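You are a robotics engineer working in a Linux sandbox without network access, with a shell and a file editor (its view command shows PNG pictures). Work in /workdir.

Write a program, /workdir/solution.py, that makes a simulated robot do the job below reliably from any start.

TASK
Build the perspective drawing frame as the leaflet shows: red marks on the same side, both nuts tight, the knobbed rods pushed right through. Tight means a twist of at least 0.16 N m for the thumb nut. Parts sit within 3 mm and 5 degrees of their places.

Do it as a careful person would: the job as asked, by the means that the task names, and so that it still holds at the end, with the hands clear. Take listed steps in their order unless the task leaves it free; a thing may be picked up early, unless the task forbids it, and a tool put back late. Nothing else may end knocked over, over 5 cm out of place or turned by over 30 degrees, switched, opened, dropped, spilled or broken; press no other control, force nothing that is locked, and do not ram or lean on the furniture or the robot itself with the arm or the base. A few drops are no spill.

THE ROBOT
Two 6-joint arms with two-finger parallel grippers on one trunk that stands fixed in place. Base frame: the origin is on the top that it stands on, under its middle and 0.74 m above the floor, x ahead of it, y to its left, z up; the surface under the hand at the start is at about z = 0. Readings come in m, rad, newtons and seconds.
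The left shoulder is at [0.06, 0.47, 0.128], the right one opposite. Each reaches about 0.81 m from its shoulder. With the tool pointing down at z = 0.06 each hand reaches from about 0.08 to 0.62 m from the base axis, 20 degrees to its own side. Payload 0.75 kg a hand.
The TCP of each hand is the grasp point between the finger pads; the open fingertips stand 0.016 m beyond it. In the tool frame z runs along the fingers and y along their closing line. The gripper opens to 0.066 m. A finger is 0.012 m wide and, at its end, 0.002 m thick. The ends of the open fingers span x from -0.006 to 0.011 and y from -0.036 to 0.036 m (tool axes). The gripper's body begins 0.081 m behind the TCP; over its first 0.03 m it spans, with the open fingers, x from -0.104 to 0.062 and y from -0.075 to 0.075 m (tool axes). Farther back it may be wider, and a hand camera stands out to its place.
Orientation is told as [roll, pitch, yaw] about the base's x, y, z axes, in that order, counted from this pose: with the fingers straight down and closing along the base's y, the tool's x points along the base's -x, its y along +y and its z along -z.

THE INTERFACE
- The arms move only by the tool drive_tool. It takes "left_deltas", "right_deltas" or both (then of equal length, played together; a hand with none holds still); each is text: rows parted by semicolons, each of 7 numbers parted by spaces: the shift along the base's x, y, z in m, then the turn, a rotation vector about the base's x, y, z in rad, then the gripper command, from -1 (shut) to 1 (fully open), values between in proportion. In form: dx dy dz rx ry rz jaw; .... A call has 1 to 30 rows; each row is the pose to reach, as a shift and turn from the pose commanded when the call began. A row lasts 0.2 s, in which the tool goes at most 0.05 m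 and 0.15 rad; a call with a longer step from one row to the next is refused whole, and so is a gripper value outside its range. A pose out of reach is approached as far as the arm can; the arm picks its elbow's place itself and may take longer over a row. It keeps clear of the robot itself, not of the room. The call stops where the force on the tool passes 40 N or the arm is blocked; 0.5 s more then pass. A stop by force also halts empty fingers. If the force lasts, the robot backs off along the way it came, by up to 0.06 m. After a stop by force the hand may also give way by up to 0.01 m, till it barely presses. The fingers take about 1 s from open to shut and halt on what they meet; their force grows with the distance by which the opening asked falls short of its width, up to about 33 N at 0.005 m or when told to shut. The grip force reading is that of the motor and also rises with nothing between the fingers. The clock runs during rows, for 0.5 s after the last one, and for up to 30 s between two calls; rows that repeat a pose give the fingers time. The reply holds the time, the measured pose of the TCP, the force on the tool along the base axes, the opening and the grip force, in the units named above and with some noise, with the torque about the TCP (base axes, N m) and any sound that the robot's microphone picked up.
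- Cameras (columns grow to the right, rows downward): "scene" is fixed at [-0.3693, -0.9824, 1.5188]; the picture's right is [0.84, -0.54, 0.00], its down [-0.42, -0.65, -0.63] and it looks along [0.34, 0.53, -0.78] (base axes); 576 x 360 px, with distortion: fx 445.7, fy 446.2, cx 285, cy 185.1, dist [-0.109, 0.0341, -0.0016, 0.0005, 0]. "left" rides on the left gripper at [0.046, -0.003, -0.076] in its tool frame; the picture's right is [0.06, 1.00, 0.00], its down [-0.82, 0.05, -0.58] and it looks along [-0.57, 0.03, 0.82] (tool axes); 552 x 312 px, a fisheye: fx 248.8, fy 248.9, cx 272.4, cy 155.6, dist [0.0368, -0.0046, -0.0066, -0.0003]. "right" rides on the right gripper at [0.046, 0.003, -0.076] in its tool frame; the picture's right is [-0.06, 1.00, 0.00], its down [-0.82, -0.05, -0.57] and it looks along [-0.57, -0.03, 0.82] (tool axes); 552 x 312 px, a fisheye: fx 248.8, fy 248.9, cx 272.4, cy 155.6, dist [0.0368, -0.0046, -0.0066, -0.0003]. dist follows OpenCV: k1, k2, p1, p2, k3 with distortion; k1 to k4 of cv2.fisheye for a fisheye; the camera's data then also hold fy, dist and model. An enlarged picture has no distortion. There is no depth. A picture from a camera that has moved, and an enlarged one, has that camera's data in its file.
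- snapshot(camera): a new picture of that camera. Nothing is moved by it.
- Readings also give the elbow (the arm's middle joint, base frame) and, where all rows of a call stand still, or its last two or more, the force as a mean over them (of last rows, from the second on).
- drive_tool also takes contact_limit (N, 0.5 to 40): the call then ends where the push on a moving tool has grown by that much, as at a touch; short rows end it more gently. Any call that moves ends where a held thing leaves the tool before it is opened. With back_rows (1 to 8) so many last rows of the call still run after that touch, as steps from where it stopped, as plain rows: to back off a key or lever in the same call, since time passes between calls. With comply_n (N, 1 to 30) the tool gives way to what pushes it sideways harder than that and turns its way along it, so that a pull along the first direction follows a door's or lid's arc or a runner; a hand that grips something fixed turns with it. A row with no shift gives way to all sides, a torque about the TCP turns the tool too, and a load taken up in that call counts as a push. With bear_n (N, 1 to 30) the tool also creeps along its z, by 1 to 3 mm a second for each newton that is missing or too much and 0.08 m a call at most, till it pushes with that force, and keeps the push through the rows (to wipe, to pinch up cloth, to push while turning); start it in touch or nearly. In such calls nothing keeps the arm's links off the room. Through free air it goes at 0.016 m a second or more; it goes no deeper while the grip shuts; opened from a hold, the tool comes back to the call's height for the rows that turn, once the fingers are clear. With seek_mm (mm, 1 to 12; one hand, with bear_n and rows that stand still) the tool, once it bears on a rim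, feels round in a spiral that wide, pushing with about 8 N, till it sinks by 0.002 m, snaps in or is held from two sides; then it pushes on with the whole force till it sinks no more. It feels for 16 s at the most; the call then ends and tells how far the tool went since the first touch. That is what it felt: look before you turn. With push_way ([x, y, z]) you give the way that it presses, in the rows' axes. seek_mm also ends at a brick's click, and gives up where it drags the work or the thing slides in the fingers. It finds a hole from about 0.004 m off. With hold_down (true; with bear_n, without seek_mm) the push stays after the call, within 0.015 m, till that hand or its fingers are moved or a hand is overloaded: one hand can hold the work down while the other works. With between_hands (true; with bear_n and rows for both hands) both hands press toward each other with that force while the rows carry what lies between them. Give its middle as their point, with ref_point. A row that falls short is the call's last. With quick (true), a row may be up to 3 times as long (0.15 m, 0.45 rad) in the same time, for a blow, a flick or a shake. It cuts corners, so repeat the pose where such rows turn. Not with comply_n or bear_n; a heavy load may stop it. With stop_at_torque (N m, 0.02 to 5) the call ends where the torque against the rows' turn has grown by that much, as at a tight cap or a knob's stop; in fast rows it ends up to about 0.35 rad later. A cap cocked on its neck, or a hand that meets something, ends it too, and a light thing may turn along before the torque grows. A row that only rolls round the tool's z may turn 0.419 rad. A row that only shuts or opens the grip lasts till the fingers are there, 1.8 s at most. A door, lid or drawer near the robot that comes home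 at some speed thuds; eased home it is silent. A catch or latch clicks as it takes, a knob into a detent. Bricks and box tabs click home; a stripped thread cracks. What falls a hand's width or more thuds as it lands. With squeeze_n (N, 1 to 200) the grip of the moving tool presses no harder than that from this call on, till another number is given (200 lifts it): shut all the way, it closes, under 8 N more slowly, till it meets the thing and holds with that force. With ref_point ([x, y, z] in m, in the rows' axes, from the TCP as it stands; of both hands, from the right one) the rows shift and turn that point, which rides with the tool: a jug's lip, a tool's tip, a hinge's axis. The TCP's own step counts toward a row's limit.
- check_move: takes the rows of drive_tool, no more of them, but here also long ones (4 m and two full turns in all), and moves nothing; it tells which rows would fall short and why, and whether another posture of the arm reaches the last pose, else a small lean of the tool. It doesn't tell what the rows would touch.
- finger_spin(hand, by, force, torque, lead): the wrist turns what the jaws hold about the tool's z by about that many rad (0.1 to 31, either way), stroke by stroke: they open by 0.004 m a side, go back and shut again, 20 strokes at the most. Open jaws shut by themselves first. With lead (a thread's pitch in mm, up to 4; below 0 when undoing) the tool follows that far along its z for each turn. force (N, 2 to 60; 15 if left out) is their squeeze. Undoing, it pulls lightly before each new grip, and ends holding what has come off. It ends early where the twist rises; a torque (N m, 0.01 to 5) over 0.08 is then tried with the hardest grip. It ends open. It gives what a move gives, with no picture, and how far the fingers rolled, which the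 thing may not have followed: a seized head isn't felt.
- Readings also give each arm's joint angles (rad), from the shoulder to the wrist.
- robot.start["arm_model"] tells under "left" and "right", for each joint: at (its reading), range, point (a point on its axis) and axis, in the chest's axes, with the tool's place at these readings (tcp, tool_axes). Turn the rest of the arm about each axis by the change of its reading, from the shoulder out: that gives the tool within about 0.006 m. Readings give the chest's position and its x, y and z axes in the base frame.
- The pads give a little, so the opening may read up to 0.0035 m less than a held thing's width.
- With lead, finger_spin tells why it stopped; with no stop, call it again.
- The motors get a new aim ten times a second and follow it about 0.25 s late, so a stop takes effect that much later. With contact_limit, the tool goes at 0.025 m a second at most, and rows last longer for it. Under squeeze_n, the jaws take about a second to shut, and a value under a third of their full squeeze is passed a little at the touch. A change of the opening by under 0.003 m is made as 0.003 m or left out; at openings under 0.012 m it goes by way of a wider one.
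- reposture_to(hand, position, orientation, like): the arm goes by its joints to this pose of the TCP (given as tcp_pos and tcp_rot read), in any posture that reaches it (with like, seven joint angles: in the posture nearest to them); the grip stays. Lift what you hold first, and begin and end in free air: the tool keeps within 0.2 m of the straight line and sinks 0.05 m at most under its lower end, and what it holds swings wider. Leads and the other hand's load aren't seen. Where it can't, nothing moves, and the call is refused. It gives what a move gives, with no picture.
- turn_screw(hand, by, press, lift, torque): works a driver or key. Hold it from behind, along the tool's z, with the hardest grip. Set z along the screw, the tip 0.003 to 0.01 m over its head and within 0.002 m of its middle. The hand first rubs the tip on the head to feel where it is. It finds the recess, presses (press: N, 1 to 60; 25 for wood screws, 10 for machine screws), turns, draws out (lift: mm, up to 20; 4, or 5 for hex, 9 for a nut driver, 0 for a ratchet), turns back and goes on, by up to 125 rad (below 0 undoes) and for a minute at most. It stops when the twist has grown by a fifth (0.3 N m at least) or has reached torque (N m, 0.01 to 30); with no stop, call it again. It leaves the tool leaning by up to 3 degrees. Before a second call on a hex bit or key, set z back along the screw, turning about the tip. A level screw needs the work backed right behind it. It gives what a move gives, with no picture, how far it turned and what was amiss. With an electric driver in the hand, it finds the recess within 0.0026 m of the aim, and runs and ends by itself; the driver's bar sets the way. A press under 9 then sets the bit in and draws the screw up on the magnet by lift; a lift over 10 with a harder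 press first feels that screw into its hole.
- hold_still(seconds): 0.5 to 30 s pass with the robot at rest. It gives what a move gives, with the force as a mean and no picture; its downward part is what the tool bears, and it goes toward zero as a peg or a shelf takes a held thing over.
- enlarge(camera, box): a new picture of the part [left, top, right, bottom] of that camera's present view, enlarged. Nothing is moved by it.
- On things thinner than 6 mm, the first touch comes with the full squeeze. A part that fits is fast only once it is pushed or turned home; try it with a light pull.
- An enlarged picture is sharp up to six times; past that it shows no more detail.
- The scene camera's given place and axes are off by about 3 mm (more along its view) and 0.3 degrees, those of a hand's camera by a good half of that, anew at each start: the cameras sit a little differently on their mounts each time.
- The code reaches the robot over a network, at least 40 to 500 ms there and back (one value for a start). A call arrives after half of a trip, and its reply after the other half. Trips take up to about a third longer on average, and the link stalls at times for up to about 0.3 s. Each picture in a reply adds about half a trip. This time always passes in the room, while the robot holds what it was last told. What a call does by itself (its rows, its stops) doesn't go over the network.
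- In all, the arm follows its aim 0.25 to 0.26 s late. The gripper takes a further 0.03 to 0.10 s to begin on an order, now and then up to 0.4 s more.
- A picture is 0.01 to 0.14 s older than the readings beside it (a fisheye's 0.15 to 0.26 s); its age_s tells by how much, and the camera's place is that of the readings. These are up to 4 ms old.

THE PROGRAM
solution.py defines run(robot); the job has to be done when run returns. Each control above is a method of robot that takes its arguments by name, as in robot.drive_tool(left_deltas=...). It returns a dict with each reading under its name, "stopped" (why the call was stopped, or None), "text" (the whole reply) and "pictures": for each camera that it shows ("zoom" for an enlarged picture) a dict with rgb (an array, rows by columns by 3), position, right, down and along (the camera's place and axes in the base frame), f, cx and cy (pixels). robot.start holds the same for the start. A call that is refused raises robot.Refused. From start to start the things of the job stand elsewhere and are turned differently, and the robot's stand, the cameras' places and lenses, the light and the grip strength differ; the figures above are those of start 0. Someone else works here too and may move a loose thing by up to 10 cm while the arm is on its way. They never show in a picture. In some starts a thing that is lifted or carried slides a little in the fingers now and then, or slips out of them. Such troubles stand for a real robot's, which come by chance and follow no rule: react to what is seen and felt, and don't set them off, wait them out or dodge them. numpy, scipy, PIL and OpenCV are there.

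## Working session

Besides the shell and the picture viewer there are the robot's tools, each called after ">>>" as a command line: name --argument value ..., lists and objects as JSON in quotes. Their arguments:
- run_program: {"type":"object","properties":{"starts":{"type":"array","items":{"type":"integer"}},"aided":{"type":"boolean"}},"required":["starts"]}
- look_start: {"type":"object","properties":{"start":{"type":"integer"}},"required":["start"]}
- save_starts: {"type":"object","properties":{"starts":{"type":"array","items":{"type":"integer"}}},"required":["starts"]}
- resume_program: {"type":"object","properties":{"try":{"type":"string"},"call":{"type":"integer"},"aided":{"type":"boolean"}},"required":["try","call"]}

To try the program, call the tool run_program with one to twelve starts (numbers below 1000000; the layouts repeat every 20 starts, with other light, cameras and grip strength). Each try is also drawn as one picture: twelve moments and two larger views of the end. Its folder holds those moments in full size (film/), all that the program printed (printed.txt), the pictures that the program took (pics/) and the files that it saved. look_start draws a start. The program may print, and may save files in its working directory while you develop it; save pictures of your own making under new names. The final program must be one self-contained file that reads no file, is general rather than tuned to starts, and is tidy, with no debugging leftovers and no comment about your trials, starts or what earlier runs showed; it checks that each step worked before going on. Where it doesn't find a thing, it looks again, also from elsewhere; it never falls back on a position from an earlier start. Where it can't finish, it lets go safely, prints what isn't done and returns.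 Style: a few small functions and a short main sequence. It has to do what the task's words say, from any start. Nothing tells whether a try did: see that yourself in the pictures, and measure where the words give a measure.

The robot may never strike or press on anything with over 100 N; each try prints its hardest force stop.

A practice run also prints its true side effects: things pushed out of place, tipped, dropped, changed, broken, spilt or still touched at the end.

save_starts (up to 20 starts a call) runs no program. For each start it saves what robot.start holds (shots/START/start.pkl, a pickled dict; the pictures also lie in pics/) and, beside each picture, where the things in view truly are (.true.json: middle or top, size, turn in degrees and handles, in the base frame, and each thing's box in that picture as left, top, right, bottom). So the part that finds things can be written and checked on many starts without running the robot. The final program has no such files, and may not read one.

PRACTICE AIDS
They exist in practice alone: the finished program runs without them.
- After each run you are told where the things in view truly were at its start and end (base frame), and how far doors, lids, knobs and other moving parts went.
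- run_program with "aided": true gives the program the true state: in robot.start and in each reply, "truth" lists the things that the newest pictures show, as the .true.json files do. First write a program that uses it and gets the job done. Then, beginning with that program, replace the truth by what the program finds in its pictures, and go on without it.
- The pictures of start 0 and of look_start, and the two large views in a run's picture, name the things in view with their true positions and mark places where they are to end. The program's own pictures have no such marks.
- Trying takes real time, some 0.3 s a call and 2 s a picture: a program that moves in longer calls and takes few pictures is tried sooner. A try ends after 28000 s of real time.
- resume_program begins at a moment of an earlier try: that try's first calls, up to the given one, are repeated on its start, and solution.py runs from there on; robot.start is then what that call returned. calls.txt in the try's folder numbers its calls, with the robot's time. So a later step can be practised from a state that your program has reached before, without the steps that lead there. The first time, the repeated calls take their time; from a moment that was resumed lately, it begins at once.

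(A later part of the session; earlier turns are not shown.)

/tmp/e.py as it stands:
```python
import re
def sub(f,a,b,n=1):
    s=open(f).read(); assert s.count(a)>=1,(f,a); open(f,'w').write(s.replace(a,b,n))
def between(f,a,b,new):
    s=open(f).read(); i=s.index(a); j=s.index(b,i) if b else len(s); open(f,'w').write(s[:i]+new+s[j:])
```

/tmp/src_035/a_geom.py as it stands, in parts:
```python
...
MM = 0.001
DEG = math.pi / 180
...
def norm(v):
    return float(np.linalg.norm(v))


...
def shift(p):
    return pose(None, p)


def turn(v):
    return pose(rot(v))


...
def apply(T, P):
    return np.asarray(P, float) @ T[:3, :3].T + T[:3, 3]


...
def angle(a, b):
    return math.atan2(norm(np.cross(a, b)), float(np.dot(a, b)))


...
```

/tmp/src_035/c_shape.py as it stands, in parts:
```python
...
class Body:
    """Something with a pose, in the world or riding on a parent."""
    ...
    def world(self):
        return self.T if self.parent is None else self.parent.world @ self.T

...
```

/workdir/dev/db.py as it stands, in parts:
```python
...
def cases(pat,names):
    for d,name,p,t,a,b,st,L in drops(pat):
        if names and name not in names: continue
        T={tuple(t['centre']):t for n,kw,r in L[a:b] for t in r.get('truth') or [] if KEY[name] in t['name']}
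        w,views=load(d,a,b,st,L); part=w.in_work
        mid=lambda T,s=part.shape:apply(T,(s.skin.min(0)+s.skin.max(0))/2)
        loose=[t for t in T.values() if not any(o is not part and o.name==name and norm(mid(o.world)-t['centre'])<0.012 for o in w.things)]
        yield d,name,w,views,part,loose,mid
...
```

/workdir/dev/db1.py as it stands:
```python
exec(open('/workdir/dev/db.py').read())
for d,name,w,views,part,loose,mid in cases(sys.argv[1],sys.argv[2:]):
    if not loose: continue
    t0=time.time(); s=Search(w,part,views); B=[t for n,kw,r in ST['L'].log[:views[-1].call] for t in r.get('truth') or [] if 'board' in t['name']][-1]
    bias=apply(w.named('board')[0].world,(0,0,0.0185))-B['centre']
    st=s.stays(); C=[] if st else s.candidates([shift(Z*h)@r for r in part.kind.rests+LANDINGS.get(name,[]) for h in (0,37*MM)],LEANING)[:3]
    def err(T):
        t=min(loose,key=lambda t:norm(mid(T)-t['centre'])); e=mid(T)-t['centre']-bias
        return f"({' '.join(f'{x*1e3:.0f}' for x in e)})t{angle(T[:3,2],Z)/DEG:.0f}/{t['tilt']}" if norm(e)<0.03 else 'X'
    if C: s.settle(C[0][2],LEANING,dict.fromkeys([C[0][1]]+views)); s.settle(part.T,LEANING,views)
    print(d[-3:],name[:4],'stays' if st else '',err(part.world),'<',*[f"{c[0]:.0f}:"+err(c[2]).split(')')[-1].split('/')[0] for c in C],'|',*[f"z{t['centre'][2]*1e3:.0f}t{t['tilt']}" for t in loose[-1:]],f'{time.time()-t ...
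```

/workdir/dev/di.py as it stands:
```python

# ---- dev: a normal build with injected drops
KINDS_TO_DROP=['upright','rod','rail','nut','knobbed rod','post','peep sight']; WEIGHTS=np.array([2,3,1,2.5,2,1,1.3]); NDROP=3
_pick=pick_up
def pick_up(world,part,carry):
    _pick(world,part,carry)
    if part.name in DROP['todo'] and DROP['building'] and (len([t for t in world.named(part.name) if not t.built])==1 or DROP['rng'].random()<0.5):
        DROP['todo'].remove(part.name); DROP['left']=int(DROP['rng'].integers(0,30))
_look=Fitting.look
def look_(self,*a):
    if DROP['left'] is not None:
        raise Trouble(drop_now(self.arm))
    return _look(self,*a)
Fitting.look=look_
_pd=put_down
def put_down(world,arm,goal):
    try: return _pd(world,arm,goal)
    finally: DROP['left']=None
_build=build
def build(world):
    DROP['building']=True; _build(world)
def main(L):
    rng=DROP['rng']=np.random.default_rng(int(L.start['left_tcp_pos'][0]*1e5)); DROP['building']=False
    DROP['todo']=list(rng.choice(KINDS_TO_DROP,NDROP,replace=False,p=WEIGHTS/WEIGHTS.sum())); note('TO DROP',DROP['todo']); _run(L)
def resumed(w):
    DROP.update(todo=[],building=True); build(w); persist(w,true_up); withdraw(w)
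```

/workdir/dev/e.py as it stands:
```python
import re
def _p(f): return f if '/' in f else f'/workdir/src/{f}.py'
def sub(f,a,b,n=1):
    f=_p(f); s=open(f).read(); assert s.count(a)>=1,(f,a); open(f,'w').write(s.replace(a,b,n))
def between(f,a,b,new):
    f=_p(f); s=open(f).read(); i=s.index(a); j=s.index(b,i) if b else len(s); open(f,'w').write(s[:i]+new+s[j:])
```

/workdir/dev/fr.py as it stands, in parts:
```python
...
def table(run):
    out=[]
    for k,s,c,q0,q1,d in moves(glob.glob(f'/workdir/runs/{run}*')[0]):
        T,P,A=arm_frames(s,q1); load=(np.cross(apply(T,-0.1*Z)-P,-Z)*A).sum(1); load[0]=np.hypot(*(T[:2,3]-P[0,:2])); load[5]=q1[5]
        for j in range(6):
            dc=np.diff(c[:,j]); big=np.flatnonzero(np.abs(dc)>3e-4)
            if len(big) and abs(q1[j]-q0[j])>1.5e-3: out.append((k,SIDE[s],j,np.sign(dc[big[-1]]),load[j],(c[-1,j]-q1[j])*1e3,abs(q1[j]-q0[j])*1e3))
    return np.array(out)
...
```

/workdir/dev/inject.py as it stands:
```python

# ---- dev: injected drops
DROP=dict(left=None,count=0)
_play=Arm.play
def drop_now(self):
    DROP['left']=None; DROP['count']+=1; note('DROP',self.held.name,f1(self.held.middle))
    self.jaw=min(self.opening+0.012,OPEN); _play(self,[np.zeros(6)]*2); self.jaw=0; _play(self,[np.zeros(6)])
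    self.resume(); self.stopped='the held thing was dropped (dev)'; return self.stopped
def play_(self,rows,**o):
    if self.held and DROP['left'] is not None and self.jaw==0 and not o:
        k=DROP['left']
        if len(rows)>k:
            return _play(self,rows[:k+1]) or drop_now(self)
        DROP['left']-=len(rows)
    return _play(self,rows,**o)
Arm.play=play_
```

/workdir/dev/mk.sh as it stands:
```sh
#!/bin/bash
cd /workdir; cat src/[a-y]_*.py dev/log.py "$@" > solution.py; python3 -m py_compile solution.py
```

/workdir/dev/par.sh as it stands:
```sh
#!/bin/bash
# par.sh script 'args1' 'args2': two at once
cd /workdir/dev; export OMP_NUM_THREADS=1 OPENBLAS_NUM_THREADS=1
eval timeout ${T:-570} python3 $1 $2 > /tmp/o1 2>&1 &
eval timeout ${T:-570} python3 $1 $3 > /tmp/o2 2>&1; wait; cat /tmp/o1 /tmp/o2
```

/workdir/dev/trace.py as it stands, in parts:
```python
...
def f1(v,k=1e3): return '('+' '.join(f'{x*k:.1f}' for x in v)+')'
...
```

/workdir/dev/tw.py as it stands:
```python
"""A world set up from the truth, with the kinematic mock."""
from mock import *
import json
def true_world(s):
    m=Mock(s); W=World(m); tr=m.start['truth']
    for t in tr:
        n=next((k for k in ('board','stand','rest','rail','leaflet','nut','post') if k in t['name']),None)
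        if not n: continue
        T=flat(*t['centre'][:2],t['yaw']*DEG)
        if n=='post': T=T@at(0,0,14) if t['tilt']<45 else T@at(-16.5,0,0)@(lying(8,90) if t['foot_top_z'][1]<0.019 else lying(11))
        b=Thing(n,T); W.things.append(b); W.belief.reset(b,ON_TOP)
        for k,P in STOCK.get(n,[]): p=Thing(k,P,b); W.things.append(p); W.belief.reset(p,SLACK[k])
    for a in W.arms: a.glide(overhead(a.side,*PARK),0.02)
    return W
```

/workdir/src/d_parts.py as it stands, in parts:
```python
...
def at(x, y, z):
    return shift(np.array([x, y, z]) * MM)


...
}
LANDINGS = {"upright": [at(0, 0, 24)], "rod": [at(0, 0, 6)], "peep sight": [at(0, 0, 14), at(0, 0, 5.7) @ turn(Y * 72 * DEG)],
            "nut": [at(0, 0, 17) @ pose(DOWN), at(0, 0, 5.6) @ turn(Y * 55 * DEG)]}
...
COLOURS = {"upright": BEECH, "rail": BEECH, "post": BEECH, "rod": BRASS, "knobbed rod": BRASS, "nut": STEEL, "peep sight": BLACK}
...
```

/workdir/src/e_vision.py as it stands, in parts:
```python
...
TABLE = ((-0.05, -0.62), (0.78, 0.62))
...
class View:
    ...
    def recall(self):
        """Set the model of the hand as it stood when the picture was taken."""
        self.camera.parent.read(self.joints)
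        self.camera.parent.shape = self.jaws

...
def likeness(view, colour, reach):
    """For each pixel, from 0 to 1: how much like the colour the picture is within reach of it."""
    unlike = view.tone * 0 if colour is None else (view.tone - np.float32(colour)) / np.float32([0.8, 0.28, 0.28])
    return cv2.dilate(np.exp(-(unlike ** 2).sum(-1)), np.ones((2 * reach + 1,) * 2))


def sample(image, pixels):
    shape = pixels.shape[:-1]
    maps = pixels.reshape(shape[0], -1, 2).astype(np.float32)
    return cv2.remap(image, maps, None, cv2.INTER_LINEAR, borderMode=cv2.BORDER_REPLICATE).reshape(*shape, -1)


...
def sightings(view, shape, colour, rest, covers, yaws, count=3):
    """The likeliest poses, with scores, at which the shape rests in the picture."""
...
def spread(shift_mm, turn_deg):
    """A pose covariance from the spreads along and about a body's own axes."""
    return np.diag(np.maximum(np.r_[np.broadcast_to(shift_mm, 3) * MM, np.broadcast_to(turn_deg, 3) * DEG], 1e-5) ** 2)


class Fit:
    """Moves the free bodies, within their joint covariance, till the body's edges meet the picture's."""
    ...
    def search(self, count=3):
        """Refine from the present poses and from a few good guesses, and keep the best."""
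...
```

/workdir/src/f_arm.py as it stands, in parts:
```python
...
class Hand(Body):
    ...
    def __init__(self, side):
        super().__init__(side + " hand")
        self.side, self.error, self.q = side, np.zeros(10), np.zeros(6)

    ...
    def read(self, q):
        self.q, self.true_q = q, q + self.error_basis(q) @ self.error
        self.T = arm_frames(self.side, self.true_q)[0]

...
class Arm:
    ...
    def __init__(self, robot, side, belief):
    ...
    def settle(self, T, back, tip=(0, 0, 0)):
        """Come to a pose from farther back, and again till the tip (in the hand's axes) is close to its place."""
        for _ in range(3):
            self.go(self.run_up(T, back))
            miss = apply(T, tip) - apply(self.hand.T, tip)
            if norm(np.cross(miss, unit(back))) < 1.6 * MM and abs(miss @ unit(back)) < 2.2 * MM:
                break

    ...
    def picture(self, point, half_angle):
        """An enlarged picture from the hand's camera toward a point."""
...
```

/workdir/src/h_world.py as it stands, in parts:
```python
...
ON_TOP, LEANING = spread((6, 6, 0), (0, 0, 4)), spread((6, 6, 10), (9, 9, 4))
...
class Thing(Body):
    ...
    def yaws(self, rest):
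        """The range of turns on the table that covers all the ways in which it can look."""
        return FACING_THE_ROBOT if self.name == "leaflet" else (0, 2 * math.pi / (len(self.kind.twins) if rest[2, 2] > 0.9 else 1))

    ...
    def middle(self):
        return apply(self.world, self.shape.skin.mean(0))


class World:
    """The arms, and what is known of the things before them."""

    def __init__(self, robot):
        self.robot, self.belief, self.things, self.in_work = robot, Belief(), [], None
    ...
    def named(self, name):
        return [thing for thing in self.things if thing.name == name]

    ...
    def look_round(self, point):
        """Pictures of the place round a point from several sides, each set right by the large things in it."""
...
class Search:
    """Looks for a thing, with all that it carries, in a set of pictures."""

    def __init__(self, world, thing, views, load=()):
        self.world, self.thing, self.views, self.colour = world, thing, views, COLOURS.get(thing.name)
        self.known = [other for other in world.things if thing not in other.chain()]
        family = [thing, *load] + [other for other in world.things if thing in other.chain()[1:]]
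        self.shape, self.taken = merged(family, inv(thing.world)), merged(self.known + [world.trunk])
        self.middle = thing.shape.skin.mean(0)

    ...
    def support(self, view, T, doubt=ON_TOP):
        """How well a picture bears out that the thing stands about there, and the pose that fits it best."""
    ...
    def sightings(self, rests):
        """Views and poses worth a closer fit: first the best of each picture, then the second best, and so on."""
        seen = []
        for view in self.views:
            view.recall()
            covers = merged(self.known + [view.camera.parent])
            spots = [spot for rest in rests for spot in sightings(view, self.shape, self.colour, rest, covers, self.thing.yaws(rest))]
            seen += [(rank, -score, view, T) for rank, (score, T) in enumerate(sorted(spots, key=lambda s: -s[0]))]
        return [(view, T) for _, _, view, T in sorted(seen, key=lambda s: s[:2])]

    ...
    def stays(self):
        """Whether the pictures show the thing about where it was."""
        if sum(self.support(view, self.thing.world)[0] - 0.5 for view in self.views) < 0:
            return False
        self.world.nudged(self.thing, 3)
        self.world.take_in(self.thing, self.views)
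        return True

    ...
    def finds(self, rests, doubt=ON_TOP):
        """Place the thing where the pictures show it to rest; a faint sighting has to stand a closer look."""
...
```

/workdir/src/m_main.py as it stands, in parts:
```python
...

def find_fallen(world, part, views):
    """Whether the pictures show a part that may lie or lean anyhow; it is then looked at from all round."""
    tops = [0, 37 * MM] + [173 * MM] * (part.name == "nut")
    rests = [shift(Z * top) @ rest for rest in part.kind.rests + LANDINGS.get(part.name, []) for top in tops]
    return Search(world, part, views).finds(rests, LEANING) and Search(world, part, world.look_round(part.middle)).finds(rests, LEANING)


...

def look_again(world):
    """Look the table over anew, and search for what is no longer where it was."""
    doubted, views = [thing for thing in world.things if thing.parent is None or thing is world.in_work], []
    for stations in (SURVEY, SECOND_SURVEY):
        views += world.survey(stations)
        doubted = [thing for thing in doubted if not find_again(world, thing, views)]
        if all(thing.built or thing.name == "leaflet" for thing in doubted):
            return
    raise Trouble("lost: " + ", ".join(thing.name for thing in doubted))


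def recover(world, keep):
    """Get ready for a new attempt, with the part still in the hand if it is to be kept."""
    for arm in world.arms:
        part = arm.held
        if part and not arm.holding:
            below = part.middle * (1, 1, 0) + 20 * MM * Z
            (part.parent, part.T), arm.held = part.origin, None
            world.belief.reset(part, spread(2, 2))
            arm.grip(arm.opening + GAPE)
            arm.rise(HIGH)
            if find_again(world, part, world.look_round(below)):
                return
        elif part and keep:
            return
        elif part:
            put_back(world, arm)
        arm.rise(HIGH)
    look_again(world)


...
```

View /workdir/v/a.png

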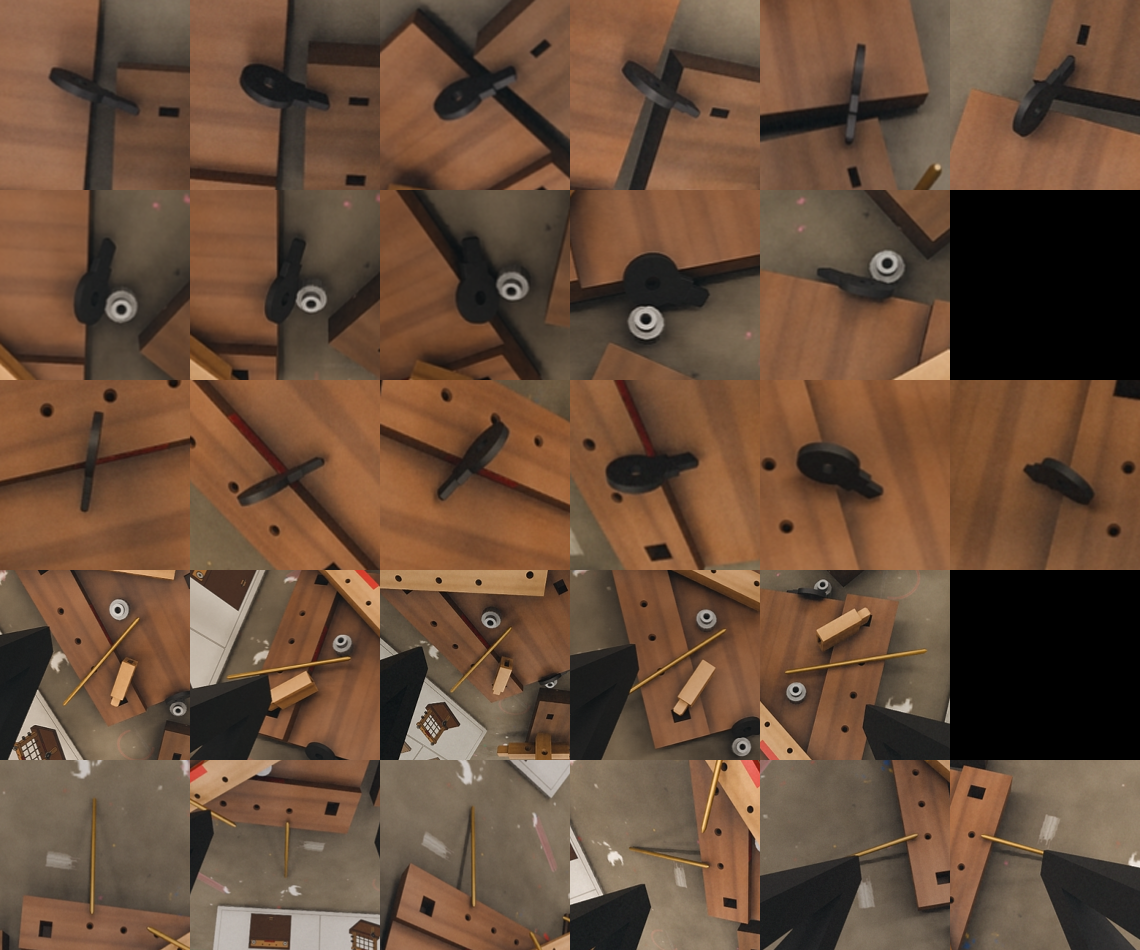

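```bash
cd /workdir/dev; ./par.sh db1.py "037_start343 'peep sight' rod" "'037_start35[45]' 'peep sight' rod"; sed -n '/^def sightings/,/^class Fit/p' ../src/e_vision.py; sed -n '/^class Fit/,/^class Belief/p' ../src/e_vision.py
```

```text
343 peep  X < 1:X -7:X -10:X | z41t80 20s
343 rod  X < 60:X 59:X 37:t88 | z22t105 16s
343 rod  (0 5 1)t90/90 < 72:t90 53:t93 40:X | z2t90 9s
343 rod  (7 -2 -7)t73/105 < 69:t90 67:t93 59:t91 | z27t90 13s
354 peep  X < 6:X 4:X 2:X | z47t50 18s
354 rod  (10 -2 -9)t81/102 < 58:t91 58:t87 55:t89 | z85t2 11s
354 rod  (4 1 0)t89/90 < 60:t91 49:t91 47:t91 | z85t2 11s
354 rod  (8 -4 2)t89/90 < 33:t91 33:t88 26:t89 | z92t4 12s
355 peep  X < | z18t62 13s
355 rod  (-3 -1 1)t90/90 < 86:t90 79:t91 67:t93 | z2t90 12s
355 rod  X < 60:X 52:X 50:X | z39t90 11s
355 rod  (1 1 -1)t90/90 < 33:t90 24:t90 14:X | z75t36 11s
def sightings(view, shape, colour, rest, covers, yaws, count=3):
    """The likeliest poses, with scores, at which the shape rests in the picture."""
    edges = template(shape, rest)
    points = edges[:, 0]
    radius = np.linalg.norm(points[:, :2], axis=1).max()
    pixel = (view.eye[2] - points[:, 2].mean()) / view.f
    blurs = (20, 14, 8) if radius > 60 * pixel else (8, 5, 3)
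    scale, rng = np.array([1, 1, 1 / radius]) * pixel, np.random.default_rng(0)
    step = 0.8 * blurs[0] * scale
    grid = np.mgrid[TABLE[0][0]:TABLE[1][0]:step[0], TABLE[0][1]:TABLE[1][1]:step[1]].reshape(2, -1).T
    grid = grid[view.inside(view.project(np.c_[grid, np.full(len(grid), points[:, 2].mean())]), -0.3 * radius / pixel)]
    grid = grid[~covers.hides(view.eye, np.c_[grid, np.full(len(grid), points[:, 2].min() + 2 * MM)], 0)]
    spots = np.array([np.c_[grid, np.full(len(grid), yaw)] for yaw in np.arange(*yaws, step[2])]).reshape(-1, 3)
    if not len(spots):
        return []
    for blur in blurs + blurs[-1:]:
        maps = open_maps(view, blur, covers, colour)
        scores = edge_scores(view, maps, edges[::3 if blur == blurs[0] else 1], spots)
        best = best_apart(spots, scores, 1.2 * blur * scale, 100)
        spots = np.repeat(best, 30, 0)
        spots += rng.normal(size=spots.shape) * 0.35 * blur * scale * (np.arange(len(spots)) % 30 > 0)[:, None]
    best = best_apart(best, edge_scores(view, maps, edges, best), np.array([0.4 * radius, 0.4 * radius, 0.8]), count)
    return [(score, flat(*spot) @ rest) for score, spot in zip(edge_scores(view, maps, edges, best), best)]


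# ---------------------------------------------------------------- fitting a shape to a picture

def spread(shift_mm, turn_deg):
    """A pose covariance from the spreads along and about a body's own axes."""
    return np.diag(np.maximum(np.r_[np.broadcast_to(shift_mm, 3) * MM, np.broadcast_to(turn_deg, 3) * DEG], 1e-5) ** 2)


class Fit:
class Fit:
    """Moves the free bodies, within their joint covariance, till the body's edges meet the picture's."""

    def __init__(self, view, body, free, cov, others):
        self.view, self.body, self.free, self.others = view, body, free, others
        self.first = [b.T for b in free]
        self.cov, self.prior = cov, np.linalg.inv(cov)
        self.seen, self.share = 0.0, 0.0

    def place(self, poses):
        for body, T in zip(self.free, poses):
            body.T = T

    def nudge(self, change):
        self.place([b.T @ twist(d) for b, d in zip(self.free, change.reshape(-1, 6))])

    def gone(self):
        return np.concatenate([gap(np.eye(4), inv(T) @ b.T) for T, b in zip(self.first, self.free)])

    def refine(self, reaches):
        for step, reach in enumerate(reaches):
            if step % 2 == 0:
                table = edge_points(self.view, self.body, self.others)
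            if not len(table):
                self.seen, self.share = 0.0, 0.0
                break
            points, pixels, normal, dark = image_edges(self.view, self.body, table)
            offset, worth = nearest_edges(edge_strength(self.view, pixels, normal, dark, reach), 0.6 * reach)
            weight = table[:, 9] * np.where(dark != 0, 2.0, 1.0)
            self.seen, self.pixels = weight.sum(), pixels
            close = np.clip(0.3 * MM * self.view.f / np.linalg.norm(points - self.view.eye, axis=1), 1.3, 2.4)
            self.share = weight[(worth > 0) & (np.abs(offset) < close)].sum() / max(self.seen, 12)
            J = (pixel_rates(self.view, self.body, points, self.free) * normal[:, :, None]).sum(1)
            gone, change = self.gone(), np.zeros(len(self.prior))
            for scale in (0.6 * reach, 0.35 * reach, 0.25 * reach):
                w = worth * weight / (1 + ((offset - J @ change) / max(scale, 0.6)) ** 2) ** 2 / max(0.5 * reach, 1.5) ** 2
                self.cov = np.linalg.inv(J.T @ (J * w[:, None]) + self.prior)
                change = self.cov @ (J.T @ (w * offset) - self.prior @ gone)
            self.nudge(change)
        return self

    def guesses(self, count):
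        """Changes of the free poses, drawn from their covariance, under which many edges meet edges."""
        table = edge_points(self.view, self.body, self.others, 9.0)
        if len(table) < 4:
            return []
        points, pixels, normal, dark = image_edges(self.view, self.body, table)
        slant, weight = slants(normal), table[:, 9] * np.where(dark != 0, 3.0, 1.0)
        root = np.linalg.cholesky(np.linalg.inv(self.prior))
        effect = pixel_rates(self.view, self.body, points, self.free).reshape(-1, len(root)) @ root
        _, gain, ways = np.linalg.svd(effect / math.sqrt(len(table)), full_matrices=False)
        if gain[0] < 2.0:
            return []
        gain, ways, rng = gain[:6] + 1e-9, ways[:6], np.random.default_rng(0)
        draws = rng.normal(size=(3000, 6)) * 1.3 * np.clip(gain / 4, 0, 1)
        for blur in [b for b in (14, 8, 5) if b < gain[0]] + [3, 2]:
            maps = self.view.edge_maps(blur)
            at = pixels + (draws @ ways @ effect.T).reshape(len(draws), -1, 2)
            at = np.clip(at / 2, 0, np.array(maps.shape[:0:-1]) - 1).astype(int)
            scores = maps[slant, at[..., 1], at[..., 0]] @ weight / weight.sum() - 0.004 * (draws ** 2).sum(1)
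            best = best_apart(draws, scores, max(0.8 * blur, 3) / gain, 30)
            draws = np.repeat(best, 50, 0)
            jitter = rng.normal(size=draws.shape) * np.minimum(0.45 * blur / gain, 0.6) * np.clip(gain / 2, 0, 1)
            draws = draws + jitter * (np.arange(len(draws)) % 50 > 0)[:, None]
        return list(best[:count] @ ways @ root.T)

    def search(self, count=3):
        """Refine from the present poses and from a few good guesses, and keep the best."""
        results = []
        for change in [np.zeros(len(self.prior))] + self.guesses(count):
            self.place(self.first)
            self.nudge(change)
            gone = self.refine((7, 5, 3, 2)).gone()
            results.append((self.share - 0.002 * gone @ self.prior @ gone, [b.T for b in self.free]))
        self.place(max(results, key=lambda r: r[0])[1])
        return self.refine((3, 2, 2))


def swing_to_tip(view, rod, pivot):
    """Swing a rod that points away from the camera about a pivot, till its tip is where its colour ends in the picture."""
    along = np.linspace(0.06, -0.06, 400)
    line = apply(rod.world, along[:, None] * Z)
    colour = sample(view.tone, view.project(line)[:, None])[:, 0] * (0.3, 1, 1)
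    unlike = np.linalg.norm(colour - np.median(colour[:80], axis=0), axis=1)
    level = np.median(unlike[-120:]) / 2
    if level > 0.06 and view.inside(view.project(line[[0, -1]])).all():
        ray = unit(line[np.argmax(np.cumsum(np.sign(level - unlike)))] - view.eye)
        axis, rim = rod.world[:3, 2], apply(rod.world, 5 * MM * Z)
        rim = rim + 2.5 * MM * unit(np.cross(axis, np.cross(view.eye - rim, axis)))
        R = swing(rim - pivot, view.eye + ray * ((rim - view.eye) @ ray) - pivot)
        rod.T = inv(rod.parent.world) @ pose(R, pivot - R @ pivot) @ rod.world


class Belief:
```

```bash
cd /workdir/dev; cat > /tmp/t3.py <<'EOF'
exec(open('/workdir/dev/db.py').read())
for d,name,w,views,part,loose,mid in cases(sys.argv[1],['peep sight']):
    if not loose: continue
    t=loose[-1]; s=Search(w,part,views); B=[t for n,kw,r in ST['L'].log[:views[-1].call] for t in r.get('truth') or [] if 'board' in t['name']][-1]
    c=np.array(t['centre'])+apply(w.named('board')[0].world,(0,0,0.0185))-B['centre']; R=[]
    for yaw in range(0,360,20):
      for lean in (-25,0,25):
        T=turn(Z*yaw*DEG)@turn(X*lean*DEG)@turn(Y*t['tilt']*DEG); T=shift(c-mid(T))@T
        r=[s.support(v,T,LEANING) for v in views[:3]]; R.append((sum(x[0] for x in r),yaw,lean,max(r,key=lambda x:x[0])[1]))
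    R.sort(key=lambda r:-r[0]); sc,yaw,lean,T=R[0]; s.settle(T,LEANING,views); s.settle(part.T,LEANING,views); T=part.T; out=[]
    for v in views:
        v.recall(); m=Body('m',part.shape,T); f=Fit(v,m,[m],spread(1,1),s.known+[v.camera.parent]).search()
        out.append(f'{f.share:.2f}x{f.seen:.0f} l{sample(likeness(v,s.colour,3),f.pixels[None]).mean():.2f}')
    print(d[-3:],t['tilt'],yaw,lean,'tilt %.0f lean %.0f'%(angle(T[:3,2],Z)/DEG,math.asin(T[2,1])/DEG),f1(mid(T)-c),out)
    print('   sightings near',[(round(norm(mid(U)-c)*1e3),round(angle(U[:3,2],T[:3,2])/DEG)) for v,U in s.sightings([shift(Z*h)@r for r in part.kind.rests+LANDINGS[name] for h in (0,37*MM)])[:24]])
EOF
./par.sh /tmp/t3.py "'037_start34[38]'" "'037_start35[45]'"; sed -n '/^def likeness/,/^def sightings/p' ../src/e_vision.py
```

```text
343 80 240 0 tilt 80 lean 0 (-0.2 -0.2 -1.1) ['0.84x50 l0.94', '0.94x52 l0.95', '0.92x49 l0.94', '0.90x48 l0.91', '1.00x33 l0.88', '0.90x40 l0.95']
   sightings near [(302, 36), (295, 8), (312, 149), (372, 17), (33, 71), (248, 145), (293, 136), (258, 9), (283, 151), (327, 16), (40, 71), (227, 27), (257, 35), (281, 151), (279, 23), (283, 148), (32, 104), (216, 93), (250, 39), (271, 9), (322, 24), (307, 17), (34, 103), (179, 94)]
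348 73 0 0 tilt 73 lean -1 (4.1 -0.4 0.2) ['0.94x33 l0.82', '1.00x20 l0.93', '0.96x59 l0.92', '0.91x49 l0.94', '0.95x54 l0.94', '0.91x57 l0.94']
   sightings near [(188, 136), (281, 22), (219, 46), (289, 100), (333, 22), (58, 143), (148, 136), (283, 23), (237, 132), (293, 19), (273, 88), (16, 143), (186, 24), (241, 23), (137, 105), (214, 121), (336, 139), (149, 89), (214, 136), (245, 17), (248, 101), (218, 122), (116, 144), (5, 3)]
354 50 340 0 tilt 49 lean 1 (3.3 -0.1 -5.1) ['1.00x31 l0.77', '0.79x44 l0.67', '0.93x46 l0.79', '0.85x47 l0.97', '0.86x46 l0.88', '0.55x39 l0.81']
   sightings near [(267, 23), (175, 121), (266, 54), (571, 121), (152, 60), (221, 29), (275, 26), (130, 121), (304, 54), (452, 103), (222, 29), (139, 58), (223, 23), (193, 23), (280, 33), (669, 49), (199, 33), (161, 101), (228, 24), (206, 121), (283, 35), (549, 102), (171, 28), (142, 99)]
355 62 0 25 tilt 63 lean 30 (0.1 0.1 -1.5) ['0.66x29 l0.99', '0.72x32 l0.98', '0.65x27 l0.97', '0.66x56 l0.98', '0.72x42 l0.98']
   sightings near [(296, 96), (258, 92), (332, 68), (375, 63), (294, 35), (325, 62), (448, 56), (341, 104), (306, 127), (3, 13), (267, 27), (224, 92), (288, 70), (345, 60), (4, 17), (271, 59), (429, 105), (277, 69), (317, 64), (249, 32), (293, 63), (252, 71), (286, 105), (365, 96)]
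def likeness(view, colour, reach):
    """For each pixel, from 0 to 1: how much like the colour the picture is within reach of it."""
    unlike = view.tone * 0 if colour is None else (view.tone - np.float32(colour)) / np.float32([0.8, 0.28, 0.28])
    return cv2.dilate(np.exp(-(unlike ** 2).sum(-1)), np.ones((2 * reach + 1,) * 2))


def sample(image, pixels):
    shape = pixels.shape[:-1]
    maps = pixels.reshape(shape[0], -1, 2).astype(np.float32)
    return cv2.remap(image, maps, None, cv2.INTER_LINEAR, borderMode=cv2.BORDER_REPLICATE).reshape(*shape, -1)


def along_lines(lines, count):
    """Points spread along lines, each with its tangent and dark side; and the line of each."""
    index = np.repeat(np.arange(len(lines)), count)
    part = (np.arange(len(index)) - np.repeat(np.cumsum(count) - count, count) + 0.5) / count[index]
    a, b = lines[index, :3], lines[index, 3:6]
    return np.column_stack([a + (b - a) * part[:, None], unit(b - a), lines[index, 12:]]), index


def edge_points(view, body, others, spacing=5.0):
    """Points on the body's visible edges: place, tangent and dark side in its own axes, and weight."""
    T = body.world
    eye = apply(inv(T), view.eye)
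    lines = body.shape.edges(eye)
    span = np.linalg.norm(view.project(apply(T, lines[:, :3])) - view.project(apply(T, lines[:, 3:6])), axis=1)
    count = np.clip(np.round(span / spacing), 1, 60).astype(int)
    table, index = along_lines(lines, count)
    table = np.column_stack([table, np.minimum(span / count / spacing, 1)[index]])
    table = table[view.inside(view.project(apply(T, table[:, :3])))]
    table = table[~body.shape.hides(eye, table[:, :3], -0.15 * MM)]
    for other in others:
        if other is not body and len(table):
            back = inv(other.world)
            near = table[:, :3] + unit(eye - table[:, :3]) * 2 * MM
            table = table[~other.shape.hides(apply(back, view.eye), apply(back @ T, near), 0.3 * MM)]
    return table


def image_edges(view, body, table):
    """World points, pixels, picture normals and signs toward the dark side of edge points."""
    T = body.world
    points = apply(T, table[:, :3])
    pixels = view.project(points)
    along = unit(view.project(apply(T, table[:, :3] + 1e-4 * table[:, 3:6])) - pixels)
    normal = along[:, ::-1] * (1, -1)
    dark = np.sign(((view.project(apply(T, table[:, :3] + 1e-4 * table[:, 6:9])) - pixels) * normal).sum(1))
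    return points, pixels, normal, dark * table[:, 6:9].any(1)


def edge_strength(view, pixels, normal, dark, reach):
    """How much the picture changes across each edge point, for shifts along its normal."""
    steps = np.arange(-reach - 2, reach + 3)
    line = pixels[:, None] + normal[:, None] * steps[None, :, None]
    along = (normal[:, ::-1] * (-1, 1))[:, None]
    tone = sum(sample(view.tone, line + along * k) for k in (-1.5, 0, 1.5)) / 3
    change = tone[:, 2:] - tone[:, :-2]
    light = np.exp(tone[..., 0])
    light = (light[:, 2:] - light[:, :-2]) / cv2.blur(light, (7, 1))[:, 1:-1]
    strength = np.sqrt(light ** 2 + (change[..., 1:] ** 2).sum(-1))
    return np.where(light * dark[:, None] > 0, 0, strength)


def nearest_edges(strength, spread):
    """Offset and weight of the likeliest edge on each line of strengths."""
    left, mid, right = strength[:, :-2], strength[:, 1:-1], strength[:, 2:]
    reach = mid.shape[1] // 2
    exact = np.arange(-reach, reach + 1) + np.clip(0.5 * (right - left) / np.maximum(2 * mid - left - right, 1e-6), -0.5, 0.5)
    worth = np.where((mid >= left) & (mid > right) & (mid > 0.04), mid / (mid + 0.1), 0)
    best = np.argmax(worth * np.exp(-0.5 * (exact / spread) ** 2), 1)
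    rows = np.arange(len(mid))
    return exact[rows, best], worth[rows, best]


def pixel_rates(view, body, points, free):
    """How the pixels of the body's points move as each free body shifts and turns in its own axes."""
    C = view.camera.world
    q = apply(inv(C), points)
    pull = (C[:3, :2].T[None] - (q[:, :2] / q[:, 2:])[:, :, None] * C[:3, 2]) * (view.f / q[:, 2])[:, None, None]
    blocks = []
    for other in free:
        T = other.world
        sign = (other in body.chain()) - (other in view.camera.chain())
        blocks += [sign * pull @ T[:3, :3], sign * np.cross((points - T[:3, 3])[:, None], pull) @ T[:3, :3]]
    return np.concatenate(blocks, -1)


def slants(normal):
    return np.round(np.arctan2(normal[..., 1], normal[..., 0]) / math.pi * 8).astype(int) % 8


def best_apart(draws, scores, scale, count):
    """The best of the draws, no two of them within one step of the scale."""
    order, best = draws[np.argsort(-scores)[:20 * count]], []
    while len(order) and len(best) < count:
        best.append(order[0])
        order = order[np.linalg.norm((order - order[0]) / scale, axis=1) > 1]
    return np.array(best)


# ---------------------------------------------------------------- searching a picture for a shape

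def template(shape, rest, count=64):
    """Points along the edges that a resting shape shows from above and around: place, tangent and two faces of each."""
    found = []
    for eye in apply(inv(rest), [(0, 0, 5), (3, 3, 5), (3, -3, 5), (-3, 3, 5), (-3, -3, 5)]):
        lines = shape.edges(eye)
        length = np.linalg.norm(np.cross(lines[:, 3:6] - lines[:, :3], unit(eye)), axis=1) * np.where(lines[:, 12:].any(1), 2, 1)
        table, index = along_lines(lines, np.round(length / length.sum() * 600).astype(int))
        found.append(np.c_[table[:, :6], lines[index, 6:12]][~shape.hides(eye, table[:, :3], -0.15 * MM)])
    found = np.vstack(found)
    found = found[np.linspace(0, len(found) - 1, count).astype(int)].reshape(-1, 4, 3) @ rest[:3, :3].T
    found[:, 0] += rest[:3, 3]
    return found


def open_maps(view, blur, covers, colour):
    """Maps of the edges that border on a colour; they count for half where known things cover the picture, and are neutral at its rim."""
    maps = view.edge_maps(blur) * likeness(view, colour, blur // 2 + 2)[::2, ::2]
    cover = np.zeros(maps.shape[1:], np.uint8)
    for points in covers.corners:
        if apply(inv(view.camera.world), points)[:, 2].min() > 0.004:
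            cv2.fillConvexPoly(cover, cv2.convexHull(np.round(view.project(points) / 2).astype(np.int32)), 1)
    maps[:, cover > 0] = 0.04 + maps[:, cover > 0] / 2
    maps[:, [0, -1]] = maps[:, :, [0, -1]] = 0.12
    return maps


def edge_scores(view, maps, edges, spots):
    """The mean of the edge maps along those edges that face the camera, for each spot (x, y, yaw)."""
    back, scores = inv(view.camera.world), []
    for part in np.array_split(spots, len(spots) // 1000 + 1):
        c, s, none = np.cos(part[:, 2]), np.sin(part[:, 2]), np.zeros(len(part))
        R = back[:3, :3] @ np.array([[c, -s, none], [s, c, none], [none, none, none + 1]]).transpose(2, 0, 1)
        q, tangent, *faces = (R.astype(np.float32) @ vectors for vectors in edges.transpose(1, 2, 0).astype(np.float32))
        q += apply(back, part * (1, 1, 0))[:, :, None]
        xy = q[:, :2] / np.maximum(q[:, 2:], 0.01)
        along = tangent[:, :2] - xy * tangent[:, 2:]
        u, v = (np.clip((xy[:, k] * view.f + view.mid[k]) / 2, 0, maps.shape[2 - k] - 1).astype(np.int32) for k in (0, 1))
        slant = np.round(np.arctan2(-along[:, 0], along[:, 1]) * (8 / math.pi)).astype(np.int32) & 7
        weight = np.hypot(along[:, 0], along[:, 1]) * (np.minimum(*((q * face).sum(1) for face in faces)) < 0)
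        scores.append((maps[slant, v, u] * weight).sum(1) / (weight.sum(1) + 1))
    return np.concatenate(scores)


def sightings(view, shape, colour, rest, covers, yaws, count=3):
```

```bash
cd /workdir; grep -n "TABLE" src/*.py | cut -c1-170; cat > /tmp/ed.py <<'EOF'
exec(open('/workdir/dev/e.py').read())
sub('e_vision','def sightings(view, shape, colour, rest, covers, yaws, count=3):\n    """The likeliest poses, with scores, at which the shape rests in the picture."""','def sightings(view, shape, colour, rest, covers, area, yaws, count=3):\n    """The likeliest poses, with scores, at which the shape rests in an area of the table."""')
sub('e_vision','np.mgrid[TABLE[0][0]:TABLE[1][0]:step[0], TABLE[0][1]:TABLE[1][1]:step[1]]','np.mgrid[area[0][0]:area[1][0]:step[0], area[0][1]:area[1][1]:step[1]]')
sub('h_world','''    def __init__(self, world, thing, views, load=()):
        self.world, self.thing, self.views, self.colour = world, thing, views, COLOURS.get(thing.name)
''','''    def __init__(self, world, thing, views, load=(), area=TABLE):
        self.world, self.thing, self.views, self.area, self.colour = world, thing, views, area, COLOURS.get(thing.name)
''')
sub('h_world','''            spots = [spot for rest in rests for spot in sightings(view, self.shape, self.colour, rest, covers, self.thing.yaws(rest))]
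''','''            spots = [spot for rest in rests
                     for spot in sightings(view, self.shape, self.colour, rest, covers, self.area, self.thing.yaws(rest))]
''')
sub('d_parts','at(0, 0, 5.7) @ turn(Y * 72 * DEG)]','at(0, 0, 5.7) @ turn(Y * 72 * DEG), at(0, 0, 5) @ turn(Y * 52 * DEG)]')
sub('/workdir/dev/db1.py','s=Search(w,part,views);','c=np.array(loose[-1]["centre"][:2])+(0.04,-0.03); r=0.12+norm(part.shape.skin,axis=1).max() if 0 else 0.12+np.abs(part.shape.skin).max()/2; s=Search(w,part,views,area=(c-r,c+r));')
EOF
python3 /tmp/ed.py; cd dev; ./par.sh db1.py "'037_start34[348]' 'peep sight'" "'037_start35[45]' 'peep sight' nut"
```

```text
src/e_vision.py:5:TABLE = ((-0.05, -0.62), (0.78, 0.62))
src/e_vision.py:217:    grid = np.mgrid[TABLE[0][0]:TABLE[1][0]:step[0], TABLE[0][1]:TABLE[1][1]:step[1]].reshape(2, -1).T
343 peep  (-2 -1 1)t80/80 < 35:t75 0:X -14:X | z41t80 15s
344 peep  (3 -1 -3)t89/90 < 57:t89 | z3t90 13s
348 peep  (5 0 -2)t73/73 < 75:t70 | z51t73 13s
354 nut  (-0 -1 -2)t179/180 < 46:t180 | z9t180 12s
354 nut  (-3 0 1)t179/180 < 12:t179 -2:t2 -7:X | z9t180 17s
354 peep  (3 1 8)t54/50 < 20:t54 | z47t50 16s
355 nut  (-2 -3 1)t179/180 < 25:t179 | z34t180 12s
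355 peep  X < -13:X -16:t90 | z18t62 15s
```

```bash
cd /workdir; cat > /tmp/ed.py <<'EOF'
exec(open('/workdir/dev/e.py').read())
between('m_main','def find_fallen','def look_again','''def find_fallen(world, part, views, area):
    """Whether the pictures show a part that may lie or lean anyhow; it is then looked at from all round."""
    tops = [0, 37 * MM] + [173 * MM] * (part.name == "nut")
    rests = [shift(Z * top) @ rest for rest in part.kind.rests + LANDINGS.get(part.name, []) for top in tops]
    if not Search(world, part, views, area=area).finds(rests, LEANING):
        return False
    return Search(world, part, world.look_round(part.middle), area=part.surroundings(0.04)).finds(rests, LEANING)


def find_again(world, thing, views, area=TABLE):
    """Whether the pictures show the thing, where it was or elsewhere."""
    search = Search(world, thing, views)
    if search.stays():
        return True
    return not thing.built and (find_fallen(world, thing, views, area) if thing.kind.holds else search.finds(thing.kind.rests))


''')
sub('m_main','''            below = part.middle * (1, 1, 0) + 20 * MM * Z
''','''            below, area = part.middle * (1, 1, 0) + 20 * MM * Z, part.surroundings(0.13)
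''')
sub('m_main','world.look_round(below))','world.look_round(below), area)')
sub('h_world','''        return apply(self.world, self.shape.skin.mean(0))
''','''        return apply(self.world, self.shape.skin.mean(0))

    def surroundings(self, reach):
        """The area of the table that it may have got to, with its middle no farther off than this."""
        reach += norm(self.shape.skin.mean(0))
        return self.middle[:2] - reach, self.middle[:2] + reach
''')
EOF
python3 /tmp/ed.py; cd dev; cat > /tmp/pp.sh <<'EOF'
cd /workdir/dev; export OMP_NUM_THREADS=1 OPENBLAS_NUM_THREADS=1
python3 p1.py 0 2 4 6 8 10 12 14 16 18 > /tmp/o1 2>&1 &
python3 p1.py 1 3 5 7 9 11 13 15 17 19 > /tmp/o2 2>&1; wait
EOF
bash /tmp/pp.sh; cat /tmp/o1 /tmp/o2 | sed 's/upr:[^ ]* upr:[^ ]* rod:[^ ]* rod:[^ ]* rod:[^ ]*/../' | cut -c1-330
```

```text
Still running in the background as job /tmp/bash_jobs.1000/5081d92d5d2e (pid 32727).
```

```bash
cat /tmp/bash_jobs.1000/5081d92d5d2e/stdout | sed 's/kno:[^ ]* kno:[^ ]*\( kno:[^ ]*\)*/K/'
```

```text
0 B(221,-36,-102) 98s .. rai:r0/1.4 nut:r0/2.1 nut:r0/2.1 >(190,-0,25) nut:l0/2.3 K pos:l0/0.0 pee:l16/0.5 | 136s sim 866
2 B(207,12,-97) 5s .. rai:r-12/2.4 nut:r0/2.1 nut:r0/2.7 >(190,25,25) nut:l0/2.7 K pos:l24/1.7 pee:l16/0.5 | 52s sim 747
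4 B(220,23,-86) 5s .. rai:r12/2.7 nut:r0/2.1 nut:r0/2.1 >(190,-0,25) nut:l0/2.1 K pos:l0/0.0 pee:l16/0.5 | 45s sim 769
6 pos:r0/0.0 >(170,-150,14) B(224,14,-89) 12s .. rai:r-12/1.9 nut:r0/2.1 nut:r0/2.1 >(190,-0,25) nut:l0/2.1 K pos:r0/0.0 pee:l16/0.5 | 46s sim 760
8 B(201,-3,-70) 88s .. rai:r-12/2.0 nut:r0/2.1 nut:r0/2.4 >(190,-25,25) nut:l0/2.4 K pos:l24/4.3 pee:l16/0.6 | 128s sim 793
10 B(222,30,-89) 8s .. rai:r-12/2.1 nut:r0/2.1 nut:l0/2.1 K pos:l0/0.0 pee:l16/0.5 | 30s sim 739
12 B(233,-6,-95) 22s .. rai:r-12/2.3 nut:r0/2.1 nut:r0/2.1 >(190,-0,25) nut:l0/2.1 K pos:l0/0.0 pee:l16/0.6 | 57s sim 805
14 B(214,29,-89) 3s .. rai:r-12/2.1 nut:r0/2.1 nut:l15/4.5 >(190,0,25) nut:l0/2.1 K pos:l0/0.0 pee:l16/0.5 | 40s sim 730
16 pos:l0/0.0 >(190,300,14) nut:r0/2.1 >(350,-50,0) B(204,23,-98) 74s .. rai:r12/2.9 nut:r0/2.1 nut:r30/6.0 >(150,0,25) nut:l0/2.1 K pos:l0/0.0 pee:l16/0.5 | 121s sim 940
18 B(220,26,-90) 23s .. rai:r12/2.8 nut:r0/2.1 nut:r0/2.1 >(190,-0,25) nut:l0/2.1 K pos:r24/2.2 pee:l16/0.5 | 57s sim 869
1 rai:r0/2.8 >(70,-150,0) B(225,28,-92) 9s .. rai:r-12/2.1 nut:r0/2.1 nut:r0/2.1 >(190,-0,25) nut:l0/2.1 K pos:l0/0.0 pee:l16/0.5 | 43s sim 789
3 pos:l0/0.0 >(470,225,14) B(219,24,-84) 67s .. rai:r-12/2.2 nut:r0/2.1 nut:r0/2.1 >(190,-0,25) nut:l0/2.1 K pos:l0/0.0 pee:l16/0.5 | 102s sim 975
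5 B(223,19,-91) 4s .. rai:r-12/2.1 nut:r0/2.1 nut:r0/2.1 >(190,-0,25) nut:l0/2.1 K pos:l0/0.0 pee:l16/0.5 | 45s sim 745
7 B(208,43,-89) 8s .. rai:r-12/2.5 nut:r0/2.1 nut:r30/5.9 >(190,-0,25) nut:l0/2.1 K pos:l0/0.0 pee:l16/0.5 | 47s sim 747
9 B(225,32,-97) 2s .. rai:r12/2.8 nut:r0/2.1 nut:r0/2.1 >(190,-0,25) nut:l0/2.1 K pos:l0/0.0 pee:l16/0.5 | 33s sim 703
11 B(214,36,-93) 3s .. rai:r-12/2.3 nut:r0/2.1 nut:r0/2.1 >(190,-0,25) nut:l0/2.1 K pos:l0/0.0 pee:l16/0.5 | 38s sim 694
13 B(218,24,-89) 14s .. rai:r-12/2.0 nut:r0/2.1 nut:r0/2.1 >(190,-0,25) nut:l0/2.1 K pos:l0/0.0 pee:l16/0.5 | 50s sim 799
15 nut:r0/2.1 >(350,-75,0) B(205,30,-90) 18s .. rai:r-12/2.1 nut:r0/2.1 nut:r30/5.9 >(190,0,25) nut:l0/3.0 K pos:l45/7.9 >(190,0,39) pos:r16/1.3 pee:l16/0.5 | 61s sim 838
17 pos:l0/0.0 >(210,200,14) B(200,20,-77) 48s .. rai:r-12/2.1 nut:r0/2.1 nut:r0/2.5 >(190,-25,25) nut:l0/2.5 K pos:l16/1.5 pee:l16/1.8 | 89s sim 822
19 B(206,18,-90) 13s .. rai:r-12/2.0 nut:r0/2.1 nut:r0/2.7 >(190,0,25) nut:l0/2.7 K pos:l45/7.5 pos:l0/0.0 pee:l16/0.5 | 60s sim 877
```

```bash
cd /workdir; sed -i 's/WEIGHTS=np.array(\[2,3,1,2.5,2,1,1.3\]); NDROP=3/WEIGHTS=np.array([0.8,2,0.3,5,3,2,3]); NDROP=4/' dev/di.py; dev/mk.sh dev/trace.py dev/inject.py dev/di.py; cat > dev/dd.sh <<'EOF'
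#!/bin/bash
# dd.sh RUN: what followed each drop
cd /workdir; for d in runs/$1*; do echo "== $d $(head -2 $d/printed.txt | cut -c1-100)"; grep "DROP\|TROUBLE\|finds\|fetch [a-z]\|put_down (\|Error\|install -> done" $d/trace.txt | awk '/TO DROP/{next} /DROP/{f=1;n=0} /install -> done/{if(f)print $1,"ok"; f=0; next} /dropped \(dev/{next} f&&n<'${N:-9}'{k=$1; if(k!=l||$0!~/TROUBLE/){print;n++}; l=k}' | sed 's/ [0-9]*s\]/]/;s/ yaw [-0-9.]*//;s/\([0-9]\)\.[0-9]\([ )]\)/\1\2/;s/ cpu.*//;s/TROUBLE in/T/' | cut -c1-${W:-110}; done
EOF
chmod +x dev/dd.sh
```

```text
(no output)
```

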